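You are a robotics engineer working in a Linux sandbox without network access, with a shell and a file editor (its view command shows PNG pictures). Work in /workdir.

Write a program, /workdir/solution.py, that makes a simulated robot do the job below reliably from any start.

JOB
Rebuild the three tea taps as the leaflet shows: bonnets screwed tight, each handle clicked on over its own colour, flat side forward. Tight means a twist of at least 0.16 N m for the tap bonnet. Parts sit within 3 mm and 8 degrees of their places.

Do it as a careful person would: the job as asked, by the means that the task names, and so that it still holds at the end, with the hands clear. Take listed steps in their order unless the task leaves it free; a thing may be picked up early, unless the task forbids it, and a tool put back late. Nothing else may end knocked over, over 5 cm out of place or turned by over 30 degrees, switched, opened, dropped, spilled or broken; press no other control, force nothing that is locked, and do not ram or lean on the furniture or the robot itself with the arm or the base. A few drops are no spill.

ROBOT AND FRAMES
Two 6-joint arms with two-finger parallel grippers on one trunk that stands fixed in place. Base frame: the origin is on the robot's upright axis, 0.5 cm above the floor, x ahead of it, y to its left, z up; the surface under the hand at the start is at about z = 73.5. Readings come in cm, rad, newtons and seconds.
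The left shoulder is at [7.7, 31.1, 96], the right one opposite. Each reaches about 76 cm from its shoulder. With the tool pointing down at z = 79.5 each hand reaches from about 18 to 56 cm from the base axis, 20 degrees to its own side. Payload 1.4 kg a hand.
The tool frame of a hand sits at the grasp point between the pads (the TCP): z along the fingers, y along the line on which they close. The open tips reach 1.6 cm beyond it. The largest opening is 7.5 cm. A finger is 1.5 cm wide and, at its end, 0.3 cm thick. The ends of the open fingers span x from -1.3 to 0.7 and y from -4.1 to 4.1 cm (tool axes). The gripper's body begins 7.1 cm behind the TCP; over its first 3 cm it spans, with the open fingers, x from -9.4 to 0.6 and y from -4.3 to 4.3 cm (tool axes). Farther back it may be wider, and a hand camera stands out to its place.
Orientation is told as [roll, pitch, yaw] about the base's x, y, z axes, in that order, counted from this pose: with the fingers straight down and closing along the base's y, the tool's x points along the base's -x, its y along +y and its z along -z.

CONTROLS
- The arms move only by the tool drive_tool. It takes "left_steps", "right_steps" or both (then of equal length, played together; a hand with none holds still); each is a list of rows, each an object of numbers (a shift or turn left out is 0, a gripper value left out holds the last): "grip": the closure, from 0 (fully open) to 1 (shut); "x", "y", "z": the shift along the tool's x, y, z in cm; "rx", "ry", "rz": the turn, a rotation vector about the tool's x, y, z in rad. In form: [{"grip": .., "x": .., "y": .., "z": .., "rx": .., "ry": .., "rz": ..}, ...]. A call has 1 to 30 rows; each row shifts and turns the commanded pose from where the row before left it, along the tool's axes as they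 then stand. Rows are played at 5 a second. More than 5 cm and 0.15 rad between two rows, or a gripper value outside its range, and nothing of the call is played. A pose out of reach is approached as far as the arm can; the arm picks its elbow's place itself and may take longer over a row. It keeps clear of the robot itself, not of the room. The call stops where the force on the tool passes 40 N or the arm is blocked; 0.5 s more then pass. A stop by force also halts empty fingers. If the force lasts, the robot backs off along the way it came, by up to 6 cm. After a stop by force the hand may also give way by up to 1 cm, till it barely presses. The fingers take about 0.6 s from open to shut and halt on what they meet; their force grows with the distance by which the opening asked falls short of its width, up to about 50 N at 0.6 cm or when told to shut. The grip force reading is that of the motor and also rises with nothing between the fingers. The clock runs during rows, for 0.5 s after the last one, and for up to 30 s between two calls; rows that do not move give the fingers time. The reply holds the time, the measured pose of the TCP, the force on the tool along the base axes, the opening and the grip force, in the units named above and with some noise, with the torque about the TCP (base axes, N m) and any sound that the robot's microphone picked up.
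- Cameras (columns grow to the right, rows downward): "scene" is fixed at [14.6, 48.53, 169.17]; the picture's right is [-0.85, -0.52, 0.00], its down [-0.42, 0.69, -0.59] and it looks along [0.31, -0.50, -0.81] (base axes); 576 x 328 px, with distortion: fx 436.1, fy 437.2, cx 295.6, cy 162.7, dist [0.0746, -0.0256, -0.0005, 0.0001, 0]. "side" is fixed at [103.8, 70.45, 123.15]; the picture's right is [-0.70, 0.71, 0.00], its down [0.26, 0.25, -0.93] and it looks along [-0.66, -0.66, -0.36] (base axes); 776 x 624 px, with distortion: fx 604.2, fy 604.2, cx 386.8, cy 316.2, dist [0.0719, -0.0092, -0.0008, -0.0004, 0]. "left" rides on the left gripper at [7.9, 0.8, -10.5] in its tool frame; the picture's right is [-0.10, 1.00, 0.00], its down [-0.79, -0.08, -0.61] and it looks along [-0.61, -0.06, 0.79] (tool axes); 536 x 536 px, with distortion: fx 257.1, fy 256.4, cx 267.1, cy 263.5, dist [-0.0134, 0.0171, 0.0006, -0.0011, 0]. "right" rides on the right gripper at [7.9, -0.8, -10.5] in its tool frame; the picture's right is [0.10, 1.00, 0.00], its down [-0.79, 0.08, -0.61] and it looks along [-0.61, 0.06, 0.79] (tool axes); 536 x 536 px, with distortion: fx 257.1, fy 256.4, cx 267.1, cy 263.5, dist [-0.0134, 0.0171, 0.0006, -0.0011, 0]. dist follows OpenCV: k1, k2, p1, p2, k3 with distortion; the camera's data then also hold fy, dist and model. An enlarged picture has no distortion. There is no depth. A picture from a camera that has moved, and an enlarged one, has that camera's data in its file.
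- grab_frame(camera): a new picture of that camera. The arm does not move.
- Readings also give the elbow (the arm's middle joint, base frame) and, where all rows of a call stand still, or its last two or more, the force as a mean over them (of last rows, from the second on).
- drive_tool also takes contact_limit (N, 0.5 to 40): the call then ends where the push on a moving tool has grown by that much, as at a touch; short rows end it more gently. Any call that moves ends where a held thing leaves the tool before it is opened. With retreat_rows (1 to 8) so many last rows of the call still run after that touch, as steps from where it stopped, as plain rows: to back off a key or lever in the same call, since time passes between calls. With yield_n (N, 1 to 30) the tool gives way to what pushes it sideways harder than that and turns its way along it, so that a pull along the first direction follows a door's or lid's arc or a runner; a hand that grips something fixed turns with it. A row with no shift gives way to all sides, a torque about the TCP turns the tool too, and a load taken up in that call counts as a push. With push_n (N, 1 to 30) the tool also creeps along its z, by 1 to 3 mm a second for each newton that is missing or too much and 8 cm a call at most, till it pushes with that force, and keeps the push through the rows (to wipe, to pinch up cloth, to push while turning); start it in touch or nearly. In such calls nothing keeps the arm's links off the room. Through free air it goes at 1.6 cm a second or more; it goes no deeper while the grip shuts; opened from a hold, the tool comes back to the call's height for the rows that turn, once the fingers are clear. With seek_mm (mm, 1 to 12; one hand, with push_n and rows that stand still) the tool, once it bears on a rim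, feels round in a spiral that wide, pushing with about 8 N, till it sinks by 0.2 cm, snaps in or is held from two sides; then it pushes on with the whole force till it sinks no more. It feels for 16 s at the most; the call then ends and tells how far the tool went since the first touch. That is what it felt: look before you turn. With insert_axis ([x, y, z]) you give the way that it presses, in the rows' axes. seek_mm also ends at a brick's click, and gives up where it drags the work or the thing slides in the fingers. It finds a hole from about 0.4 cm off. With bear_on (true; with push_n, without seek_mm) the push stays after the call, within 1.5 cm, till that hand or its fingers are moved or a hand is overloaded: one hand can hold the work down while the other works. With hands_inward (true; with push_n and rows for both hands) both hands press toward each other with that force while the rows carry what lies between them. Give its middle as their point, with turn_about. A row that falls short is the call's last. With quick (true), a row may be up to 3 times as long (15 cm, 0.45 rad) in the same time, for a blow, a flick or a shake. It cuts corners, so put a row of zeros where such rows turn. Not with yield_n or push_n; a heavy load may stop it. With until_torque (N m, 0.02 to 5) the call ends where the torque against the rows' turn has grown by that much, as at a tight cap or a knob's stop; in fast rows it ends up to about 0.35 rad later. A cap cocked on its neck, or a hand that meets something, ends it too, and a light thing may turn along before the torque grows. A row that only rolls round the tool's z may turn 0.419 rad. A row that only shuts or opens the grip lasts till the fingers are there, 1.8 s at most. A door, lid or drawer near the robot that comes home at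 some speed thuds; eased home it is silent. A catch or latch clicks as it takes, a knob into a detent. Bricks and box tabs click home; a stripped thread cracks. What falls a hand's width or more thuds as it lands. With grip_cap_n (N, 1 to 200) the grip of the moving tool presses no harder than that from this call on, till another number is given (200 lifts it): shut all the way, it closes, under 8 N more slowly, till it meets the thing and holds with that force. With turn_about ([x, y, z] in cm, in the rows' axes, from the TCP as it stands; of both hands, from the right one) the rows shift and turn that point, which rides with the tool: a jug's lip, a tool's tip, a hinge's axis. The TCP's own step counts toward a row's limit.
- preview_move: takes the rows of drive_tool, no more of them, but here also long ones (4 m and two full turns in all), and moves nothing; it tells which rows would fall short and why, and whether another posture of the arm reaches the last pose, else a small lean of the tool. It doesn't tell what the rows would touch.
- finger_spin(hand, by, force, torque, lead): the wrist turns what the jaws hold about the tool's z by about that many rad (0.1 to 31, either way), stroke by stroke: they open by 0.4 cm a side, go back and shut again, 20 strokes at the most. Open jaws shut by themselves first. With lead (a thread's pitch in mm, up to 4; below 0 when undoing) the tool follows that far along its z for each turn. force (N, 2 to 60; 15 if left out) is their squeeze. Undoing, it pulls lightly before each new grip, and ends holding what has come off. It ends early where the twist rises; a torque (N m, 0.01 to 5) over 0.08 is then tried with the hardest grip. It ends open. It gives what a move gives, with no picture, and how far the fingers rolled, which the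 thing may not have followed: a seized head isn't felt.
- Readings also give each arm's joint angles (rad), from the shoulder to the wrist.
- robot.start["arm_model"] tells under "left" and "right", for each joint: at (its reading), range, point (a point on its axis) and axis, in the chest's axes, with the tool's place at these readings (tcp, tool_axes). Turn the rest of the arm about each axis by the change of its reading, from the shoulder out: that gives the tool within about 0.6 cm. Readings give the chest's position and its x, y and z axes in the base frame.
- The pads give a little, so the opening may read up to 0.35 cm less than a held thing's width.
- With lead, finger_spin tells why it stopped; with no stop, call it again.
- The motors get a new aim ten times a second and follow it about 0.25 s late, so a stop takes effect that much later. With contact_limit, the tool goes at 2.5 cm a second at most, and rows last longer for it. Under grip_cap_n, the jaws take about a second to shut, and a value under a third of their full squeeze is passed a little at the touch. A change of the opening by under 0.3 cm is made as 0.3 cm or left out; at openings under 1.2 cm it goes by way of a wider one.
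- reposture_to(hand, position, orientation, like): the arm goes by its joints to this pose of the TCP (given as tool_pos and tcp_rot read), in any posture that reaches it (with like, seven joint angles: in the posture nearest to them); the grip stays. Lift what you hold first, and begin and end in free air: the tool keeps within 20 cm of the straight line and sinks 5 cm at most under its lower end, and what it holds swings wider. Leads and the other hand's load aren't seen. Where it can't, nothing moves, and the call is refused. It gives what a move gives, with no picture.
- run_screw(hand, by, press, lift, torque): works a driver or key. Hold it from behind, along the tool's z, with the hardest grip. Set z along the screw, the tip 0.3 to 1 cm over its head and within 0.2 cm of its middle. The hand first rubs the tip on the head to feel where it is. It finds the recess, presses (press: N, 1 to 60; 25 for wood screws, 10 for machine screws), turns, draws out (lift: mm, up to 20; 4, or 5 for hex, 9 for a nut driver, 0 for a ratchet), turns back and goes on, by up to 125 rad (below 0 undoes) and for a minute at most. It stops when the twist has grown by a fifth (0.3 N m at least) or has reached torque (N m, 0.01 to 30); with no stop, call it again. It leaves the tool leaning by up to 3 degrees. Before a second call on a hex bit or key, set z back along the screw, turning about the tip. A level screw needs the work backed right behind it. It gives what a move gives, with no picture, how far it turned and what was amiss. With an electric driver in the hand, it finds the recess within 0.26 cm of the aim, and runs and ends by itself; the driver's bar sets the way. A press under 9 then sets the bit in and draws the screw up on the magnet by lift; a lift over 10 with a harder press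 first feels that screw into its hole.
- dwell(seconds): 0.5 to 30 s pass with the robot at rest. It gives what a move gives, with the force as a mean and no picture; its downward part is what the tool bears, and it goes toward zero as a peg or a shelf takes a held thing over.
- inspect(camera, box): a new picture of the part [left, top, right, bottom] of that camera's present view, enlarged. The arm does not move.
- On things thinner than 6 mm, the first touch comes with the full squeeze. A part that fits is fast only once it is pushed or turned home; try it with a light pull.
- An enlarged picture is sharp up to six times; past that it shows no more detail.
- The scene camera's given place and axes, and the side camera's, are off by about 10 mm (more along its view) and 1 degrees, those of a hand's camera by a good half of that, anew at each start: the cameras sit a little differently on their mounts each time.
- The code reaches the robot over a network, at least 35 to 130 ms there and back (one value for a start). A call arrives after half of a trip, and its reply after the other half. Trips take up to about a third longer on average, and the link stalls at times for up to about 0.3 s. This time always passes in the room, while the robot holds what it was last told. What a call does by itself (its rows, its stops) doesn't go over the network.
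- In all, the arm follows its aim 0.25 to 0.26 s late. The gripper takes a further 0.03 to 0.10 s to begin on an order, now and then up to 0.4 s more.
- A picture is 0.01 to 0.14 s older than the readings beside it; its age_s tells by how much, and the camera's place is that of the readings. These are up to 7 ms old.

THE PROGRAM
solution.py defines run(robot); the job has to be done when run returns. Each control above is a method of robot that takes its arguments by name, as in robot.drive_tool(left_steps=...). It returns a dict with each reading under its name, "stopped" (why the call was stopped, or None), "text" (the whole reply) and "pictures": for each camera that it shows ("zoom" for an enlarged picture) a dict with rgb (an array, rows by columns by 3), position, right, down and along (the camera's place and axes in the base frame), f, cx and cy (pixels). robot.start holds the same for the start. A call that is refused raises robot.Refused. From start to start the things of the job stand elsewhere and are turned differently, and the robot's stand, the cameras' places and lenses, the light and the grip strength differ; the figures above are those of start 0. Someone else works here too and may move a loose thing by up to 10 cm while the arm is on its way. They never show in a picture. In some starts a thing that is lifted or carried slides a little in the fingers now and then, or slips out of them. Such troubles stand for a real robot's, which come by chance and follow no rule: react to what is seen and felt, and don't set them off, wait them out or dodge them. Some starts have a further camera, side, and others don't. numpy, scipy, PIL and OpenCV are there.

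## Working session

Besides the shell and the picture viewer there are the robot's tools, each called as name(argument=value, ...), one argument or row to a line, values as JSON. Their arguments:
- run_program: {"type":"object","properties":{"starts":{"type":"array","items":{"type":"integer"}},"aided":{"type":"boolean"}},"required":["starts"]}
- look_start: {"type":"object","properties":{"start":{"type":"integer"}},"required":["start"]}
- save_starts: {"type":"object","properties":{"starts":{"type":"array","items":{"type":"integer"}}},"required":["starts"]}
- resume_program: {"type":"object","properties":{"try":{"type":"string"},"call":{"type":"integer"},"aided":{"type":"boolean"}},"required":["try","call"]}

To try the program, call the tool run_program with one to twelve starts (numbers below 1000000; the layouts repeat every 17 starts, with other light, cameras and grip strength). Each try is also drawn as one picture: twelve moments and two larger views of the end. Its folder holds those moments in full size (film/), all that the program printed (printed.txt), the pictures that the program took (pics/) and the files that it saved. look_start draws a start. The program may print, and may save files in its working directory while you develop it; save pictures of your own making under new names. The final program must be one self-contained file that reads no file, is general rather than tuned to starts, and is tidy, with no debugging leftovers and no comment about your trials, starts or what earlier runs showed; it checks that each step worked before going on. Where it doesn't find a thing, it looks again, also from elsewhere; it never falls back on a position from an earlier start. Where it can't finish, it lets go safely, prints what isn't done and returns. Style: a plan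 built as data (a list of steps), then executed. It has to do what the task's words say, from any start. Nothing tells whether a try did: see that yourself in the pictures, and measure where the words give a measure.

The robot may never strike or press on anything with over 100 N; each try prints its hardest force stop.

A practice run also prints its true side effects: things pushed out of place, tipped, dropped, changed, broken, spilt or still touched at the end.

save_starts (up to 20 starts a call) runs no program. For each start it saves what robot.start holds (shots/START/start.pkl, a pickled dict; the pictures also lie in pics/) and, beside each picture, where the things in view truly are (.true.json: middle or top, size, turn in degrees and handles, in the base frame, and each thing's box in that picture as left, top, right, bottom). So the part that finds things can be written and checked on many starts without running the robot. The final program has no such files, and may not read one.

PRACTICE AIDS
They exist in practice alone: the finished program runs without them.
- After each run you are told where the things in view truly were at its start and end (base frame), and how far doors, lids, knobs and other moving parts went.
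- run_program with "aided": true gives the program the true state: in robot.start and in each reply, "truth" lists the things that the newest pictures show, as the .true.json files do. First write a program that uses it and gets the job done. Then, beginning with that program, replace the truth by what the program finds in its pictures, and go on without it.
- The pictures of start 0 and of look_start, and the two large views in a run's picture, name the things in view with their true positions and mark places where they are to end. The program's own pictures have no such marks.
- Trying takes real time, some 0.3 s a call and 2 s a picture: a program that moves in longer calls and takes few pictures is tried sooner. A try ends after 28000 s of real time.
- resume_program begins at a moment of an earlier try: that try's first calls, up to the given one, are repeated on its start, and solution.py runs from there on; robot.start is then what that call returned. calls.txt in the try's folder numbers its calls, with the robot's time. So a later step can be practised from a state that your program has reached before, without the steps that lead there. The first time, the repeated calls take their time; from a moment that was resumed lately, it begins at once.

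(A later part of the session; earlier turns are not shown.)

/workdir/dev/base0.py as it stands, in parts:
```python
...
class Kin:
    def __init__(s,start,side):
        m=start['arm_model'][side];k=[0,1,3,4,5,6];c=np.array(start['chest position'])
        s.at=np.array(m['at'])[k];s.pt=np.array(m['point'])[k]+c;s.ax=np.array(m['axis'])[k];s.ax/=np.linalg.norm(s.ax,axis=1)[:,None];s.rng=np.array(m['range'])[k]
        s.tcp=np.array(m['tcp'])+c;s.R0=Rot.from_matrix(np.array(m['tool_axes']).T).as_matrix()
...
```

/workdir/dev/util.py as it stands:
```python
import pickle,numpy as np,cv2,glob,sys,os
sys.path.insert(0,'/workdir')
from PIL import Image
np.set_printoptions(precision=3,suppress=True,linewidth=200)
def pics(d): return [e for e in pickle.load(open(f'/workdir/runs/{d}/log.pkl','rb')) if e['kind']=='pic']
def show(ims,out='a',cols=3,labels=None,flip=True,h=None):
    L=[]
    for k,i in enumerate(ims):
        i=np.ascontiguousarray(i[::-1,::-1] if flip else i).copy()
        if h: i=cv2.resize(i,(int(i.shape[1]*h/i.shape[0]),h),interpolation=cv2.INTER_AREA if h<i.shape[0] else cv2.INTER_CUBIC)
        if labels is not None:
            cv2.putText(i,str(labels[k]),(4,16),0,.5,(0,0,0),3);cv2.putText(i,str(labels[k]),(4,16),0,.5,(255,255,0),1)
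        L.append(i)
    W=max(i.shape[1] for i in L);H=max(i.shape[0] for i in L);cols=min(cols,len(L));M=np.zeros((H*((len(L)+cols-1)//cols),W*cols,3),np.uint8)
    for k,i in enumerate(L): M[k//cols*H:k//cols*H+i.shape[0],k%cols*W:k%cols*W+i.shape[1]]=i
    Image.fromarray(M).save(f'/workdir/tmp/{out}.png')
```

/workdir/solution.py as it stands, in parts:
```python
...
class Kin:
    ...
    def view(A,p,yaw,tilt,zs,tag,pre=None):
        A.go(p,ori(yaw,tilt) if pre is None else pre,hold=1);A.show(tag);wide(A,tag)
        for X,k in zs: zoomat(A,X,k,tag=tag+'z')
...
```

View /workdir/tmp/a.png

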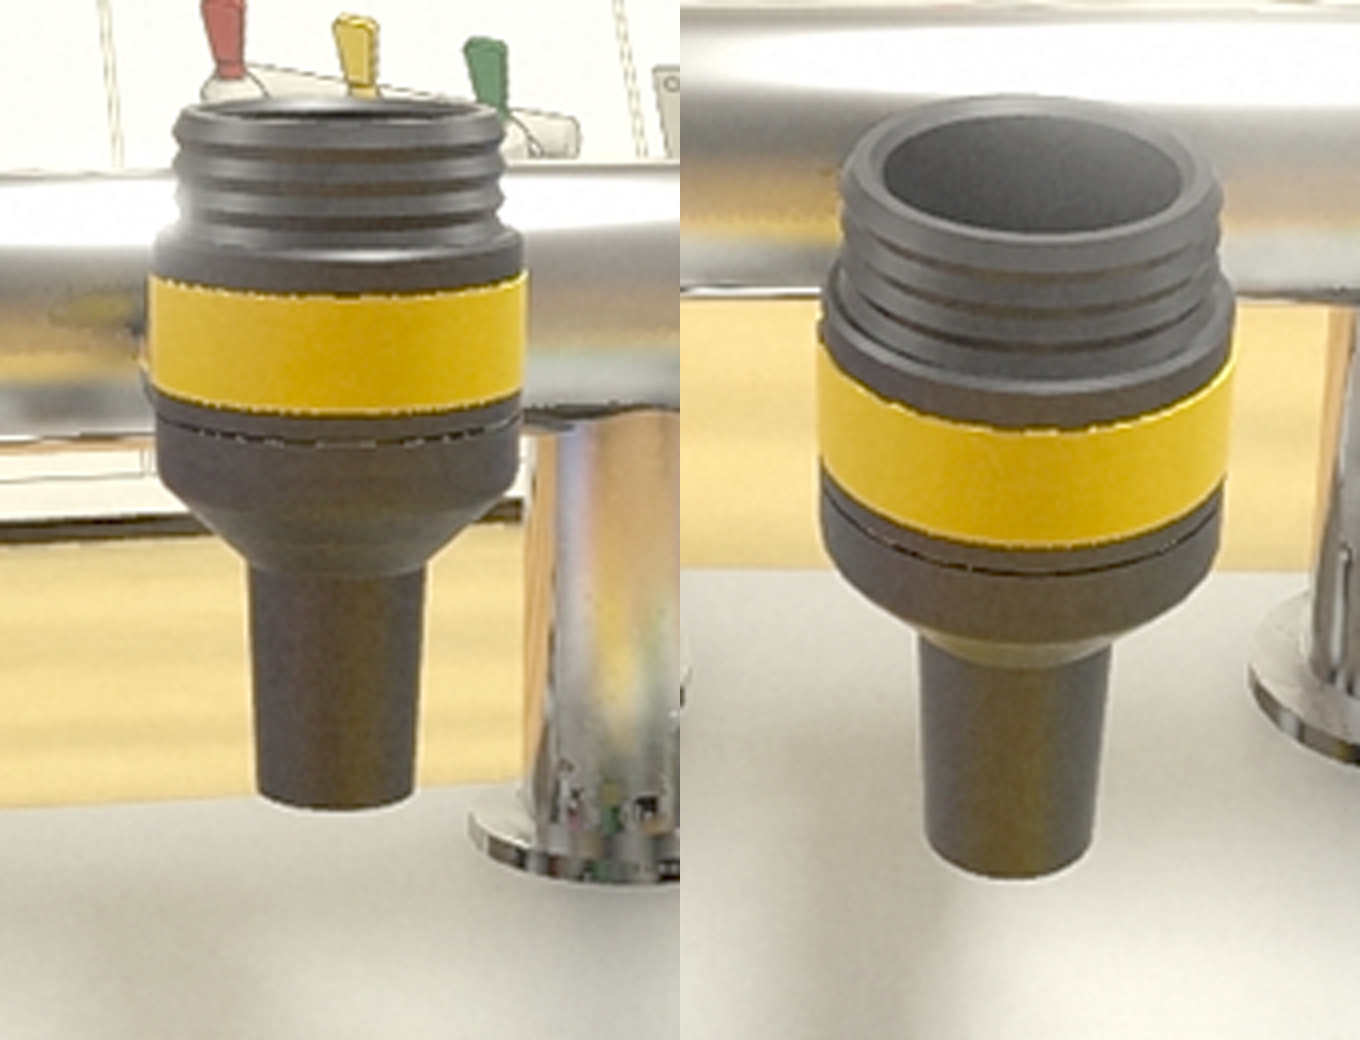

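```bash
cd /workdir; cat > dev/m1_geom.py <<'E'
import itertools
from collections import namedtuple

import cv2
import numpy as np
from scipy.optimize import least_squares
from scipy.spatial import ConvexHull
from scipy.spatial.transform import Rotation

# ---------------------------------------------------------------- poses
# A pose is a 4 x 4 matrix, a twist is (shift, rotation vector); lengths are in cm.

UP = np.array([0.0, 0.0, 1.0])
TOOL_DOWN = np.diag([-1.0, 1.0, -1.0])
DEG = np.pi / 180
norm = np.linalg.norm


def unit(v):
    return v / np.maximum(norm(v, axis=-1, keepdims=True), 1e-12)


def wrap(angle, period=2 * np.pi):
    return (angle + period / 2) % period - period / 2


def turn(vector):
    return cv2.Rodrigues(np.asarray(vector, float))[0]


def turn_vector(rotation):
    return Rotation.from_matrix(rotation).as_rotvec()


def pose(place=(0, 0, 0), rotation=np.eye(3)):
    out = np.eye(4)
    out[:3, :3], out[:3, 3] = rotation, place
    return out


def flat_pose(x, y, z, yaw=0.0):
    return pose((x, y, z), turn(UP * yaw))


def inv(p):
    return pose(-p[:3, :3].T @ p[:3, 3], p[:3, :3].T)


def carry(p, points):
    return np.asarray(points, float) @ p[:3, :3].T + p[:3, 3]


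def from_twist(twist):
    return pose(twist[:3], turn(twist[3:]))


def to_twist(p):
    return np.r_[p[:3, 3], turn_vector(p[:3, :3])]


def yaw_of(p):
    return np.arctan2(-p[0, 1], p[1, 1])


def lean_of(p):
    """Angle between a pose's z and the z of the frame that it is given in."""
    return np.arccos(np.clip(p[2, 2], -1, 1))


def align(a, b):
    """The least rotation that takes the unit vector a to b."""
    axis = np.cross(a, b)
    return turn(unit(axis) * np.arctan2(norm(axis), a @ b))


def spread(shift, angle, frame=np.eye(4)):
    """Covariance of a twist that has these deviations along and about the axes of frame."""
    rotation, place = frame[:3, :3], frame[:3, 3]
    adjoint = np.zeros((6, 6))
    adjoint[:3, :3] = adjoint[3:, 3:] = rotation
    adjoint[:3, 3:] = np.cross(place, rotation.T).T
    root = adjoint * np.r_[np.broadcast_to(shift, 3), np.broadcast_to(angle, 3)]
    return root @ root.T

E
cat > dev/m2_shape.py <<'E'
from m1_geom import *  #dev

# ---------------------------------------------------------------- shapes
# A shape is a set of solids. Seen from a point, it gives the edges that a picture should show:
# rows of place, tangent, outward direction and the tint that fades across the edge.

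TINTS = {"red": (1, -0.5, -0.5), "yellow": (0.5, 0.5, -1), "green": (-0.6, 1, -0.4),
         "blue": (-1, 0, 1), "black": (-1, -1, -1), "bright": (1, 1, 1), "any": (0, 0, 0)}


def edge_rows(places, tangents, outward, tint):
    rows = np.empty((len(places), 12))
    rows[:, :3], rows[:, 3:6], rows[:, 6:9], rows[:, 9:] = places, tangents, outward, TINTS[tint]
    return rows


def line_edge(a, b, outward, tint, step):
    a, b = np.asarray(a, float), np.asarray(b, float)
    count = int(norm(b - a) / step + 0.5)
    share = (np.arange(count)[:, None] + 0.5) / max(count, 1)
    return edge_rows(a + share * (b - a), unit(b - a), outward, tint)


def arc_edge(radius, z, first, last, outward, tint, step):
    count = int(abs(last - first) * radius / step + 0.5)
    angle = first + (np.arange(count) + 0.5) / max(count, 1) * (last - first)
    radial = np.c_[np.cos(angle), np.sin(angle), np.zeros(count)]
    return edge_rows(radial * radius + UP * z, radial[:, [1, 0, 2]] * (-1, 1, 0),
                     radial * outward[0] + UP * outward[1], tint, step)


class Lathe:
    """A turned solid. profile: (radius, z) from the bottom up; creases: profile index -> tint
    above that ring; holes: (radius, tint) of rings that show on the top face."""

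    def __init__(self, profile, tint, creases=None, holes=()):
        self.profile = np.array([(0, profile[0][1]), *profile, (0, profile[-1][1])], float)
        self.tint, self.creases, self.holes = tint, creases or {}, holes
        self.normals = unit(np.diff(self.profile, axis=0)[:, ::-1] * (1, -1))

    def edges(self, eye, step):
        if self.tint is None:
            return []
        heading, reach = np.arctan2(eye[1], eye[0]), np.hypot(eye[0], eye[1])
        (radius, z), (side, rise) = self.profile[:-1].T, self.normals.T
        facing = np.arccos(np.clip((side * radius + rise * (z - eye[2])) / (side * reach + 1e-9), -1, 1))
        rows = []
        for k, half in enumerate(facing):
            for sign in (1, -1) if 0 < half < np.pi else ():
                angle = heading + sign * half
                axes = np.array([(np.cos(angle), np.sin(angle), 0), UP])
                rows.append(line_edge(*self.profile[k:k + 2] @ axes, self.normals[k] @ axes, self.tint, step))
        for k in range(1, len(facing)):
            below, above = self.normals[k - 1:k + 1]
            near, far = sorted(facing[k - 1:k + 1])
            for sign in (1, -1) if below[0] * above[1] > below[1] * above[0] else ():
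                rows.append(arc_edge(*self.profile[k], heading + sign * near, heading + sign * far,
                                     below + above, self.tint, step))
            if k - 1 in self.creases:
                rows.append(arc_edge(*self.profile[k], heading - 0.9 * near, heading + 0.9 * near,
                                     unit(self.profile[k - 1] - self.profile[k]), self.creases[k - 1], step))
        for hole, tint in self.holes if eye[2] - self.profile[-1, 1] > 0.15 * reach else ():
            rows.append(arc_edge(hole, self.profile[-1, 1], 0, 2 * np.pi, (1, 0), tint, step))
        return rows

    def hides(self, places, eye, margin):
        low, high = self.profile[:-1], self.profile[1:]
        tall = high[:, 1] - low[:, 1] > 1e-6
        low, high = low[tall], high[tall]
        way = eye - places
        climb = np.where(abs(way[:, 2:]) < 1e-9, 1e-9, way[:, 2:])
        ends = np.array([low[:, 1], high[:, 1]])
        ends[0, 0] -= margin
        ends[1, -1] += margin
        first, last = np.clip(np.sort((ends[:, None] - places[:, 2:]) / climb, axis=0), 0, 1)
        slope = (high[:, 0] - low[:, 0]) / (high[:, 1] - low[:, 1])
        start, growth = low[:, 0] + margin + slope * (places[:, 2:] - low[:, 1]), slope * climb
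        a = (way[:, :2] ** 2).sum(1, keepdims=True) - growth ** 2
        b = (way[:, :2] * places[:, :2]).sum(1, keepdims=True) - start * growth
        c = (places[:, :2] ** 2).sum(1, keepdims=True) - start ** 2
        t = np.array([first, last, np.clip(-b / np.maximum(a, 1e-9), first, last)])
        return ((((a * t + 2 * b) * t + c).min(0) < 0) & (last > first)).any(1)

    def corners(self):
        angle = np.arange(16) * np.pi / 8
        return np.array([(r * np.cos(a), r * np.sin(a), z) for r, z in self.profile[1:-1] for a in angle])


class Block:
    """A convex solid given by its corners; with a tint, its outline shows."""

    def __init__(self, corners, tint=None):
        self.points, self.tint = np.array(corners, float), tint
        hull = ConvexHull(self.points)
        self.faces = hull.equations
        self.ridges = [(face, other, np.delete(hull.simplices[face], k))
                       for face, others in enumerate(hull.neighbors) for k, other in enumerate(others)]

    def edges(self, eye, step):
        front = self.faces[:, :3] @ eye + self.faces[:, 3] > 0
        return [line_edge(*self.points[ends], self.faces[face, :3] + self.faces[other, :3], self.tint, step)
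                for face, other, ends in self.ridges if self.tint and front[face] and not front[other]]

    def hides(self, places, eye, margin):
        height = places @ self.faces[:, :3].T + self.faces[:, 3] - margin
        rate = (eye - places) @ self.faces[:, :3].T + 1e-12
        t = -height / rate
        return np.where(rate < 0, t, 0).max(1).clip(0) < np.where(rate > 0, t, 1).min(1).clip(None, 1)

    def corners(self):
        return self.points


def box(xs, ys, zs, tint=None):
    return Block(list(itertools.product(xs, ys, zs)), tint)


def placed(shape, at):
    """A shape is a list of (solid, pose); this gives it in the frame in which it stands at `at`."""
    return [(solid, at @ p) for solid, p in shape]


def shape_of(*solids):
    return [(solid, np.eye(4)) for solid in solids]


def hidden(shape, places, eye, margin):
    out = np.zeros(len(places), bool)
    for solid, p in shape:
        back = inv(p)
        out |= solid.hides(carry(back, places), carry(back, eye), margin)
    return out


def edges_of(shape, eye, pitch, others=()):
    """Edges of a shape that are seen from eye, about pitch (rad) apart and clear of other shapes."""
    out = [np.empty((0, 12))]
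    for solid, p in shape:
        local = carry(inv(p), eye)
        for rows in solid.edges(local, pitch * max(norm(local), 8)):
            rows[:, :9] = (rows[:, :9].reshape(-1, 3) @ p[:3, :3].T).reshape(-1, 9)
            rows[:, :3] += p[:3, 3]
            out.append(rows)
    rows = np.vstack(out)
    rows = rows[~hidden(shape, rows[:, :3], eye, -0.03)]
    return rows[~hidden(others, rows[:, :3], eye, 0.08)]

E
cat > dev/m4_vision.py <<'E'
from m2_shape import *  #dev

# ---------------------------------------------------------------- fitting shapes to pictures

Fit = namedtuple("Fit", "pose cov support count")
Sight = namedtuple("Sight", "view camera others")


class View:
    """A picture without distortion. The camera's frame is right, down, along."""

    def __init__(self, picture):
        self.rgb = np.asarray(picture["rgb"])
        self.f, self.centre = picture["f"], np.array([picture["cx"], picture["cy"]]) - 0.5
        self.size = np.array(self.rgb.shape[1::-1])
        axes = np.array([picture["right"], picture["down"], picture["along"]]).T
        self.stated = pose(picture["position"], Rotation.from_matrix(axes).as_matrix())
        self.smooth = cv2.GaussianBlur(self.rgb.astype(np.float32), (0, 0), 0.7)
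        self.slopes = [cv2.Sobel(self.smooth, -1, *order, scale=0.125) for order in ((1, 0), (0, 1))]

    def project(self, points):
        return self.f * points[..., :2] / np.maximum(points[..., 2:], 1e-3) + self.centre

    def rays(self, pixels):
        flat = (np.asarray(pixels, float) - self.centre) / self.f
        return unit(np.concatenate([flat, np.ones_like(flat[..., :1])], -1))

    def shows(self, pixels, border=2):
        return ((pixels > border) & (pixels < self.size - 1 - border)).all(-1)

    def strength(self, pixels, normals, tints):
        """For a row of pixels per edge: the slope across that edge, and how much it looks like it."""
        gx, gy = (cv2.remap(slope, pixels.astype(np.float32), None, cv2.INTER_LINEAR) for slope in self.slopes)
        nx, ny = normals[:, 0, None, None], normals[:, 1, None, None]
        across = gx * nx + gy * ny
        size, sideways = norm(across, axis=2) + 1e-6, norm(gy * nx - gx * ny, axis=2)
        fading = -np.einsum("ijk,ik->ij", across, unit(tints)) / size
        sense = np.where(tints.any(1)[:, None], np.clip(fading * 5 + 0.3, 0, 1), 1)
        straight = np.clip(1.5 - 2 * sideways / size, 0, 1)
        return size, sense * straight * size ** 2 / (size ** 2 + 25) * (0.7 + 0.3 * size / (size + 25))


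class Trace:
    """The edges of a shape at a pose as one sight should show them."""

    def __init__(self, shape, at, sight, spacing):
        self.view, lens = sight.view, inv(sight.camera) @ at
        rows = edges_of(shape, inv(lens)[:3, 3], spacing / self.view.f, placed(sight.others, inv(at)))
        rows = rows[self.view.shows(self.view.project(carry(lens, rows[:, :3])), 3)]
        self.places, self.tints = rows[:, :3], rows[:, 9:]
        points = carry(lens, self.places)
        self.pixels = self.view.project(points)
        plane = np.cross(points, rows[:, 3:6] @ lens[:3, :3].T)
        plane *= np.where((plane * (rows[:, 6:9] @ lens[:3, :3].T)).sum(1, keepdims=True) < 0, -1, 1)
        plane /= norm(plane[:, :2], axis=1, keepdims=True) + 1e-12
        self.normals = plane[:, :2]
        pull = plane @ lens[:3, :3] * self.view.f / points[:, 2:]
        self.jacobian = np.c_[pull, np.cross(self.places, pull)]

    def profile(self, reach):
        offsets = np.arange(-reach, reach + 1.0)
        pixels = self.pixels[:, None] + self.normals[:, None] * offsets[:, None]
        return self.view.strength(pixels, self.normals, self.tints)

    def peaks(self, reach):
        """Offsets (px, outward) and scores of the picture's edges that lie across each edge."""
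        size, score = self.profile(reach)
        before, here, after = size[:, :-2], size[:, 1:-1], size[:, 2:]
        score = score[:, 1:-1] * ((here >= before) & (here > after))
        nearby = cv2.dilate(size, np.ones((1, 9)))[:, 1:-1]
        offsets = np.arange(1 - reach, reach) + (0.5 * (after - before) / (2 * here - before - after + 1e-9)).clip(-1, 1)
        return offsets, score * np.clip(3 * here / nearby - 0.3, 0, 1)


def refine(shape, guess, cov, sights, start=None, blurs=(5, 3, 1.6, 1.0), spacing=4):
    """Pulls a shape's edges onto the pictures' edges, from coarse to fine; guess and cov are the prior."""
    at, prior = guess if start is None else start, np.linalg.inv(cov)
    for blur in blurs:
        traces = [t for t in (Trace(shape, at, sight, spacing) for sight in sights) if len(t.pixels)]
        if not traces:
            return Fit(guess, cov, 0.0, 0)
        offsets, scores = (np.vstack(part) for part in zip(*(t.peaks(int(3 * blur + 4)) for t in traces)))
        jacobian = np.vstack([t.jacobian for t in traces])
        gone, step = to_twist(inv(guess) @ at), np.zeros(6)
        for width in np.linspace(1.2, 0.8, 6) * blur:
            weights = scores * np.exp(-0.5 * ((offsets - (jacobian @ step)[:, None]) / width) ** 2)
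            total = weights.sum(1)
            target = (weights * offsets).sum(1) / (total + 1e-9)
            trust = total / (total + 0.3) / (1.5 * width) ** 2
            information = jacobian.T @ (jacobian * trust[:, None]) + prior
            step = np.linalg.solve(information, jacobian.T @ (trust * target) - prior @ gone)
        at = at @ from_twist(step)
    near = np.exp(-0.5 * ((offsets - (jacobian @ step)[:, None]) / 1.2) ** 2)
    return Fit(at, np.linalg.inv(information), float((scores * near).max(1).mean()), len(jacobian))


def slide(shape, guess, sight, reach, best=3):
    """Poses that best overlay the picture when the shape's image slides by up to reach pixels."""
    trace = Trace(shape, guess, sight, 6)
    if len(trace.pixels) < 8:
        return [guess]
    pick = slice(None, None, 1 + len(trace.pixels) // 400)
    line = np.arange(-reach, reach + 1, 2.0)
    shifts = np.dstack(np.meshgrid(line, line)).reshape(-1, 2)
    score = sight.view.strength(trace.pixels[pick, None] + shifts, trace.normals[pick], trace.tints[pick])[1]
    score = cv2.GaussianBlur(score.mean(0).reshape(len(line), -1), (0, 0), 1.0)
    tops = np.where(score == cv2.dilate(score, np.ones((3, 3))), score, 0).ravel()
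    middle = trace.pixels.mean(0)
    swings = [align(sight.view.rays(middle), sight.view.rays(middle + shifts[k])) for k in np.argsort(-tops)[:best]]
    return [sight.camera @ pose(rotation=swing) @ inv(sight.camera) @ guess for swing in swings]


def locate(shape, guess, cov, sight, reach):
    """The best fit of a shape whose image may lie up to reach pixels from the guess."""
    fits = [refine(shape, guess, cov, [sight], start, spacing=6) for start in slide(shape, guess, sight, reach)]
    return refine(shape, guess, cov, [sight], max(fits, key=lambda fit: fit.support).pose, (2, 1.2, 0.8))

E
cat > dev/pm.py <<'E'
# parametrised models for bundle adjustment
from m4_vision import *
P0=dict(s=9.3,px0=-4.5,px1=8.5,py=14.3,pz=.4,lx0=-3.95,lx1=-2.05,ly=3.65,top=9.4,rn=1.43,rtop=1.33,sh=8.35,rb=1.62,b1=8.0,b0=7.0,c1=6.25,c0=5.45,rs1=.78,rs0=.69,bot=3.45,bore=1.2,pipex=6.6,pipez=7.0,piper=1.6,pipey=12.2,
  bx=9.5,by=8.5,plr=1.15,plh=2.,plc=.3,plcr=.9,plhole=.45,fr=.95,fh=.25,sr=.37,sh2=4.,sc=.3,scr=.25,spr=.75,sph=2.,
  bor=2.05,boh=1.7,bot2=3.,botr=1.1,bohole=.45,hr=.95,hh=1.2,hw0=.9,hw1=1.45,ht0=.62,ht1=.62,hz=6.4,hc=.35,box=-5.,hx=4.5,
  fx=.62,fx2=.62,fz=1.6,ftx=-.2,fbx=-4.5,ft0=.25,ft1=.6,fk=-.8,ft2=2.0,fy=0.,fy2=0.)
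def tap(P,c):
    return shape_of(Lathe([(P['rs0'],P['bot']),(P['rs1'],P['c0']),(P['rb'],P['c1']),(P['rb'],P['b0'])],'black'),
        Lathe([(P['rb']+.02,P['b0']),(P['rb']+.02,P['b1'])],c,{0:c}),
        Lathe([(P['rb'],P['b1']),(P['rb'],P['sh']),(P['rn'],P['sh']+.1),(P['rn'],P['top']-.12),(P['rtop'],P['top'])],'black',{0:'black'},[(P['bore'],'any')]))
def manifold(P):
    s=shape_of(box((P['px0'],P['px1']),(-P['py'],P['py']),(0,P['pz']),'any'))
    for k,c in zip((1,0,-1),('red','yellow','green')):
        at=pose((0,k*P['s'],0))
        s+=placed(tap(P,c)+shape_of(box((P['lx0'],P['lx1']),(-P['ly'],P['ly']),(P['pz'],P['pz']+.01),c)),at)
        s+=[(Lathe([(.8,1.4),(.8,3.6),(1.15,3.6),(1.15,5.)],None),at@pose((0,0,P['pipez']),turn([0,np.pi/2,0])))]
    s+=[(Lathe([(P['piper'],-P['pipey']),(P['piper'],P['pipey'])],'any'),pose((P['pipex'],0,P['pipez']),turn([np.pi/2,0,0])))]
    for y in(-5,5): s+=[(Lathe([(1.6,.4),(1.6,.7),(1.,.7),(1.,6)],None),pose((P['pipex'],y,0)))]
    return s
def plug(P): return shape_of(Lathe([(P['plcr'],0),(P['plr'],P['plc']),(P['plr'],P['plh'])],'red',{2:'any'},[(P['plhole'],'any')]))
def stem(P): return shape_of(Lathe([(P['fr'],0),(P['fr'],P['fh']),(P['sr'],P['fh']),(P['sr'],P['sh2']-P['sc']),(P['scr'],P['sh2'])],'any'))
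def spring(P): return shape_of(Lathe([(P['spr'],0),(P['spr'],P['sph'])],'any'))
def bonnet(P): return shape_of(Lathe([(P['bor'],0),(P['bor'],P['boh']),(P['botr'],P['bot2'])],'any',{1:'any',2:'any'},[(P['bohole'],'any')]))
def handle(P,c):
    return shape_of(Lathe([(P['hr'],0),(P['hr'],P['hh'])],c),Block([(a*t,b*w,z) for a in(1,-1) for b in(1,-1) for t0,w0,z in[(P['ht0'],P['hw0'],1.2),(P['ht1'],P['hw1'],6.0),(P['ht1']-.1,P['hw1']-P['hc'],P['hz'])] for t,w in[(t0,w0-.15),(t0-.15,w0)]],c))
def board1(P):
    s=shape_of(box((-P['bx'],P['bx']),(-P['by'],P['by']),(0,1.2),'blue'))
    for x,f in((-6,plug),(0,stem),(6,spring)):
        for y in(-5.5,0,5.5): s+=placed(f(P),pose((x,y,1.2)))
    return s
def board2(P):
    s=shape_of(box((-P['bx'],P['bx']),(-P['by'],P['by']),(0,.8),'blue'))
    for y,c in zip((5.5,0,-5.5),('green','red','yellow')): s+=placed(bonnet(P),pose((P['box'],y,.8)))+placed(handle(P,c),pose((P['hx'],y,.8)))
    return s
def gripper(P,w):
    s=[]
    for g in(1,-1):
        y=lambda t:g*(w/2+t)
        xb=lambda z:P['ftx']+(P['fbx']-P['ftx'])*(1.6-z)/4.2
        xf=lambda z:P['fx']+(P['fx2']-P['fx'])*(1.6-z)/6.6
        yi=lambda z:P['fy']+(P['fy2']-P['fy'])*(1.6-z)/6.6
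        lv=lambda z,t:[(x,y(u),z) for x in(xf(z),xb(z)) for u in(yi(z),t)]
        s+=shape_of(Block(lv(P['fz'],P['ft0'])+lv(P['fk'],P['ft1']),'black'),Block(lv(P['fk']+.2,P['ft1']-.06)+lv(-5,P['ft2']),'black'))
    return s+shape_of(box((-9.4,.9),(-7,7),(-12,-4.5)))
E
cat >> dev/util.py <<'E'
def overlay(view,shape,at,cam,others=(),col=(0,255,0),k=1,im=None,spacing=4):
    from m4_vision import Trace,Sight
    if im is None: im=cv2.resize(view.rgb,None,fx=k,fy=k,interpolation=cv2.INTER_CUBIC)
    t=Trace(shape,at,Sight(view,cam,others),spacing)
    for p in t.pixels: cv2.circle(im,tuple((((p+.5)*k-.5)*16).astype(int).tolist()),10,col,-1,cv2.LINE_AA,4)
    return im
E
cat > t.py <<'E'
import sys,time;sys.path.insert(0,'dev')
from util import *
from pm import *
P=P0;res=[];ims=[];lab=[]
for run,z in(('006_start0',73.5),('006_start17',73.8),('006_start34',73.4)):
  W=dict(m=(manifold,flat_pose(48.9,-4.2,z,0)),b1=(board1,flat_pose(51.1,19.7,z,1*DEG)),b2=(board2,flat_pose(57.75,-29.5,z,29*DEG)))
  for i,e in enumerate(pics(run)):
    if e['tag'] not in W: continue
    v=View(e['pic']);fn,g=W[e['tag']];sh=fn(P);t=time.time()
    oth=placed(gripper(P,e['w']),pose(e['p'],e['R']))
    f=locate(sh,g,spread(1.5,.1,inv(g)@v.stated),Sight(v,v.stated,oth),40)
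    d=to_twist(inv(v.stated)@g@inv(f.pose)@v.stated)
    print(run,i,e['tag'],e['cam'],'%.2f'%f.support,f.count,d[:3],d[3:]/DEG,'%.2f'%(time.time()-t))
    res.append((run,i,e['tag'],inv(v.stated)@f.pose))
    if run=='006_start34' and i in(3,14,18,26,28,35): ims.append(overlay(v,sh,f.pose,v.stated,oth));lab.append(i)
show(ims,'a',3,lab);pickle.dump(res,open('tmp/init.pkl','wb'))
E
python3 t.py
```

```text
Traceback (most recent call last):
  File "/workdir/t.py", line 11, in <module>
    f=locate(sh,g,spread(1.5,.1,inv(g)@v.stated),Sight(v,v.stated,oth),40)
  File "/workdir/dev/m4_vision.py", line 115, in locate
    fits = [refine(shape, guess, cov, [sight], start, spacing=6) for start in slide(shape, guess, sight, reach)]
                                                                              ~~~~~^^^^^^^^^^^^^^^^^^^^^^^^^^^^
  File "/workdir/dev/m4_vision.py", line 99, in slide
    trace = Trace(shape, guess, sight, 6)
  File "/workdir/dev/m4_vision.py", line 48, in __init__
    rows = edges_of(shape, inv(lens)[:3, 3], spacing / self.view.f, placed(sight.others, inv(at)))
  File "/workdir/dev/m2_shape.py", line 140, in edges_of
    for rows in solid.edges(local, pitch * max(norm(local), 8)):
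                ~~~~~~~~~~~^^^^^^^^^^^^^^^^^^^^^^^^^^^^^^^^^^^^
  File "/workdir/dev/m2_shape.py", line 57, in edges
    rows.append(arc_edge(*self.profile[k], heading + sign * near, heading + sign * far,
                ~~~~~~~~^^^^^^^^^^^^^^^^^^^^^^^^^^^^^^^^^^^^^^^^^^^^^^^^^^^^^^^^^^^^^^^
  File "/workdir/dev/m2_shape.py", line 28, in arc_edge
    return edge_rows(radial * radius + UP * z, radial[:, [1, 0, 2]] * (-1, 1, 0),
TypeError: edge_rows() takes 4 positional arguments but 5 were given
```

View /workdir/tmp/a.png

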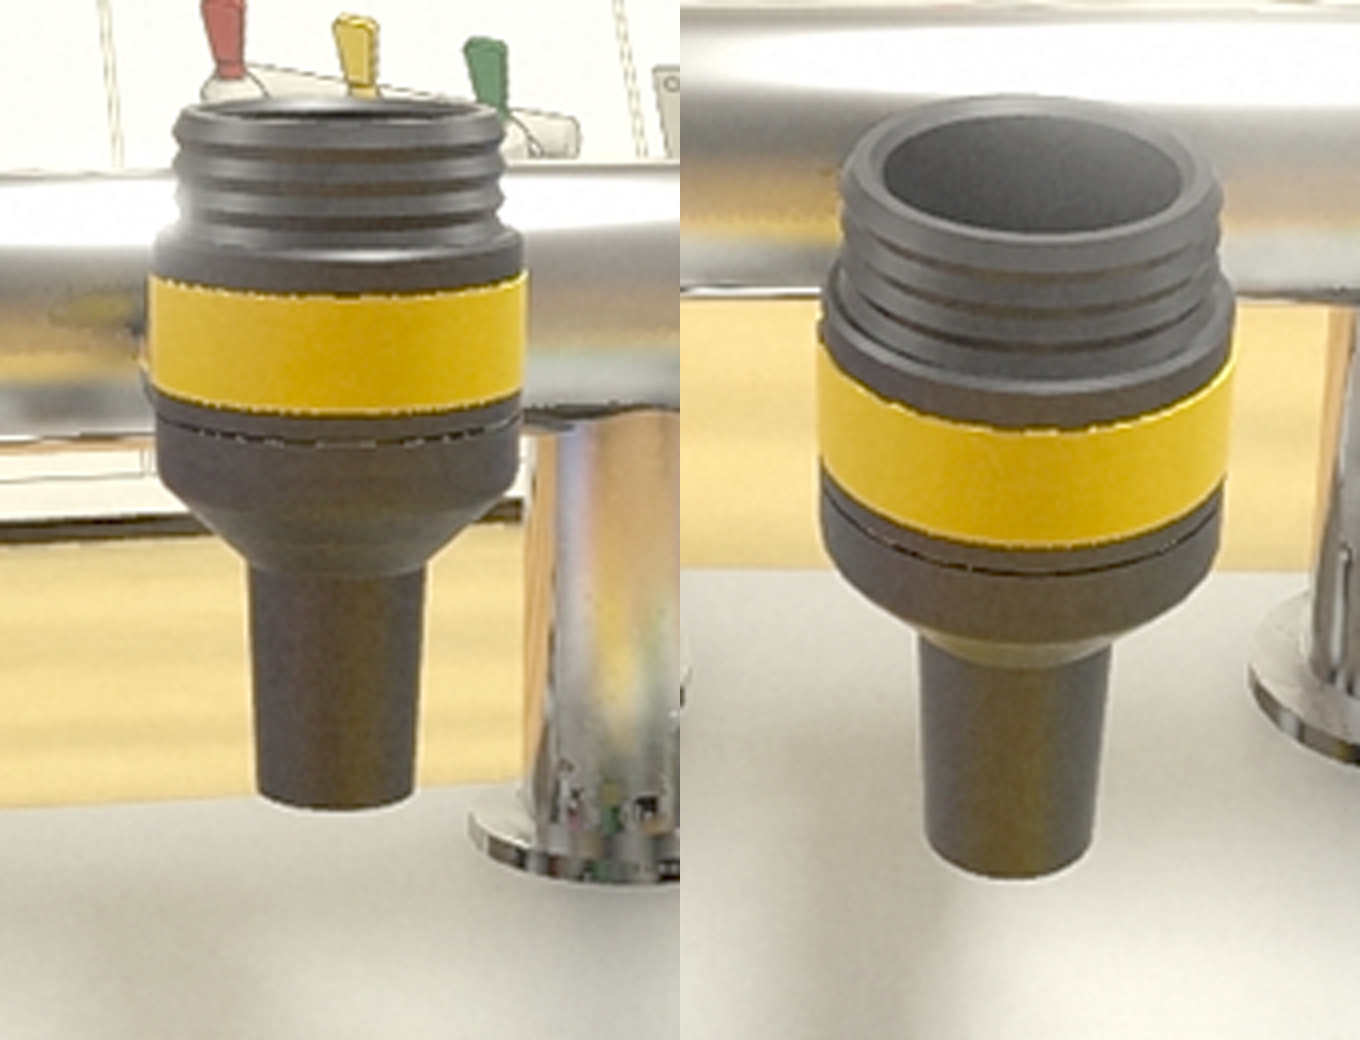

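```bash
cd /workdir; sed -i 's/UP \* outward\[1\], tint, step)/UP * outward[1], tint)/' dev/m2_shape.py; python3 t.py
```

```text
006_start0 0 b1 left 0.75 374 [-0.122 -0.546 -0.578] [-2.287  0.903 -3.513] 0.12
006_start0 3 b1 left 0.74 494 [-0.193 -0.431 -0.713] [-2.049  1.249 -3.15 ] 0.15
006_start0 5 b1 left 0.67 373 [-0.311 -0.282 -0.878] [-2.158  1.2   -2.825] 0.12
006_start0 8 b1 left 0.71 516 [-0.132 -0.013 -0.939] [-1.955  1.357 -2.877] 0.14
006_start0 12 m left 0.60 531 [-2.37  -0.768 -0.156] [-0.72   2.391 -3.211] 0.18
006_start0 14 m left 0.61 627 [-2.112 -0.693 -0.947] [-1.171  1.593 -3.179] 0.16
006_start0 16 m left 0.52 634 [-1.686 -0.847 -0.667] [-1.443  1.471 -3.399] 0.17
006_start0 18 m left 0.50 386 [-1.477 -0.894 -0.863] [-1.824  0.932 -3.269] 0.17
006_start0 20 m left 0.61 554 [-1.252 -0.96  -1.371] [-0.688  1.131 -4.24 ] 0.19
006_start0 22 m left 0.61 451 [-1.478 -0.32  -1.554] [-0.945  1.319 -3.922] 0.18
006_start0 24 b2 right 0.70 367 [-0.597 -0.744  0.319] [-1.468 -1.444  0.295] 0.11
006_start0 26 b2 right 0.62 553 [-0.401 -0.624  0.214] [-1.235 -1.181  0.167] 0.15
006_start0 28 b2 right 0.59 462 [-0.55  -0.608  0.103] [-1.219 -1.452  0.165] 0.13
006_start0 30 b2 right 0.63 534 [-0.411 -0.401  0.012] [-1.305 -1.226  0.193] 0.13
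006_start0 33 m right 0.57 533 [-0.346 -1.976  0.404] [-1.278 -1.06  -0.285] 0.18
006_start0 35 m right 0.51 664 [ 0.036 -1.604 -0.183] [-0.406 -1.442 -0.512] 0.18
006_start0 37 m right 0.50 444 [-0.297 -1.897 -0.427] [-1.261 -0.116  0.34 ] 0.18
006_start0 39 m right 0.57 508 [-0.14  -2.161  0.324] [-1.226 -1.008 -0.609] 0.17
006_start17 0 b1 left 0.78 375 [-0.191 -0.133 -0.055] [-2.879  2.09  -4.46 ] 0.12
006_start17 3 b1 left 0.76 471 [-0.188 -0.019 -0.231] [-2.769  2.529 -4.188] 0.15
006_start17 5 b1 left 0.67 374 [-0.38   0.148 -0.384] [-2.824  2.348 -3.788] 0.13
006_start17 8 b1 left 0.71 487 [-0.19   0.375 -0.413] [-2.584  2.53  -3.814] 0.14
006_start17 12 m left 0.55 545 [-2.381 -0.289  0.334] [-1.169  3.485 -4.145] 0.18
006_start17 14 m left 0.59 652 [-2.168 -0.317 -0.464] [-1.918  2.826 -4.072] 0.16
006_start17 16 m left 0.48 637 [-2.023 -0.277 -0.175] [-1.714  3.358 -3.984] 0.16
006_start17 18 m left 0.52 359 [-1.524 -0.491 -0.441] [-2.693  2.113 -4.37 ] 0.17
006_start17 20 m left 0.56 561 [-1.464 -0.524 -0.815] [-1.23   2.666 -4.973] 0.21
006_start17 22 m left 0.55 476 [-1.598  0.116 -1.042] [-1.543  2.718 -4.81 ] 0.17
006_start17 24 b2 right 0.64 369 [0.108 0.303 0.89 ] [-0.411 -1.189  0.293] 0.12
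006_start17 26 b2 right 0.55 561 [0.38  0.314 0.849] [-0.276 -1.053  0.048] 0.13
006_start17 28 b2 right 0.55 421 [0.258 0.238 0.694] [-0.477 -1.414  0.135] 0.12
006_start17 30 b2 right 0.59 541 [0.37  0.505 0.591] [-0.529 -1.099  0.094] 0.13
006_start17 33 m right 0.49 534 [ 0.668 -0.854  0.776] [ 0.083 -1.649 -0.49 ] 0.19
006_start17 35 m right 0.46 677 [ 0.516 -0.974  0.357] [-0.207 -0.528 -0.242] 0.17
006_start17 37 m right 0.46 433 [ 0.501 -1.15   0.096] [-0.725  0.006 -0.106] 0.16
006_start17 39 m right 0.49 503 [ 0.786 -1.342  0.889] [-0.492 -1.208 -0.829] 0.15
006_start34 0 b1 left 0.73 350 [-0.628 -0.608 -1.372] [-2.289  1.422 -3.554] 0.10
006_start34 3 b1 left 0.74 482 [-0.567 -0.444 -1.498] [-2.032  1.697 -3.285] 0.12
006_start34 5 b1 left 0.34 370 [ 0.64   0.633 -0.522] [ 1.102 -1.126 -4.596] 0.12
006_start34 8 b1 left 0.70 520 [-0.572 -0.091 -1.739] [-2.031  1.782 -2.915] 0.15
006_start34 12 m left 0.52 519 [-2.776 -0.72  -1.015] [-0.689  2.801 -3.368] 0.17
006_start34 14 m left 0.56 625 [-2.437 -0.867 -1.747] [-1.517  1.998 -3.313] 0.17
006_start34 16 m left 0.50 628 [-2.067 -0.957 -1.514] [-1.741  1.863 -3.569] 0.21
006_start34 18 m left 0.37 386 [-0.571 -0.863 -0.804] [-0.543 -1.985 -5.45 ] 0.17
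006_start34 20 m left 0.54 538 [-2.027 -0.912 -2.176] [-0.674  2.335 -3.973] 0.18
006_start34 22 m left 0.54 452 [-2.099 -0.393 -2.376] [-1.104  2.149 -3.81 ] 0.17
006_start34 24 b2 right 0.69 360 [-0.021 -0.3   -0.865] [-0.633 -1.302  0.939] 0.11
006_start34 26 b2 right 0.62 528 [ 0.18  -0.279 -0.901] [-0.47  -1.133  0.701] 0.13
006_start34 28 b2 right 0.57 491 [ 0.045 -0.259 -0.988] [-0.468 -1.388  0.763] 0.12
006_start34 30 b2 right 0.64 507 [ 0.199 -0.066 -1.157] [-0.605 -1.161  0.732] 0.13
006_start34 33 m right 0.53 508 [ 0.488 -1.321 -0.956] [ 0.075 -1.772  0.126] 0.17
006_start34 35 m right 0.47 661 [ 0.773 -1.184 -1.357] [ 0.467 -1.74  -0.146] 0.17
006_start34 37 m right 0.50 442 [ 0.337 -1.628 -1.617] [-0.683 -0.144  0.529] 0.17
006_start34 39 m right 0.53 482 [ 0.619 -1.598 -0.957] [-0.25  -1.219 -0.135] 0.17
```

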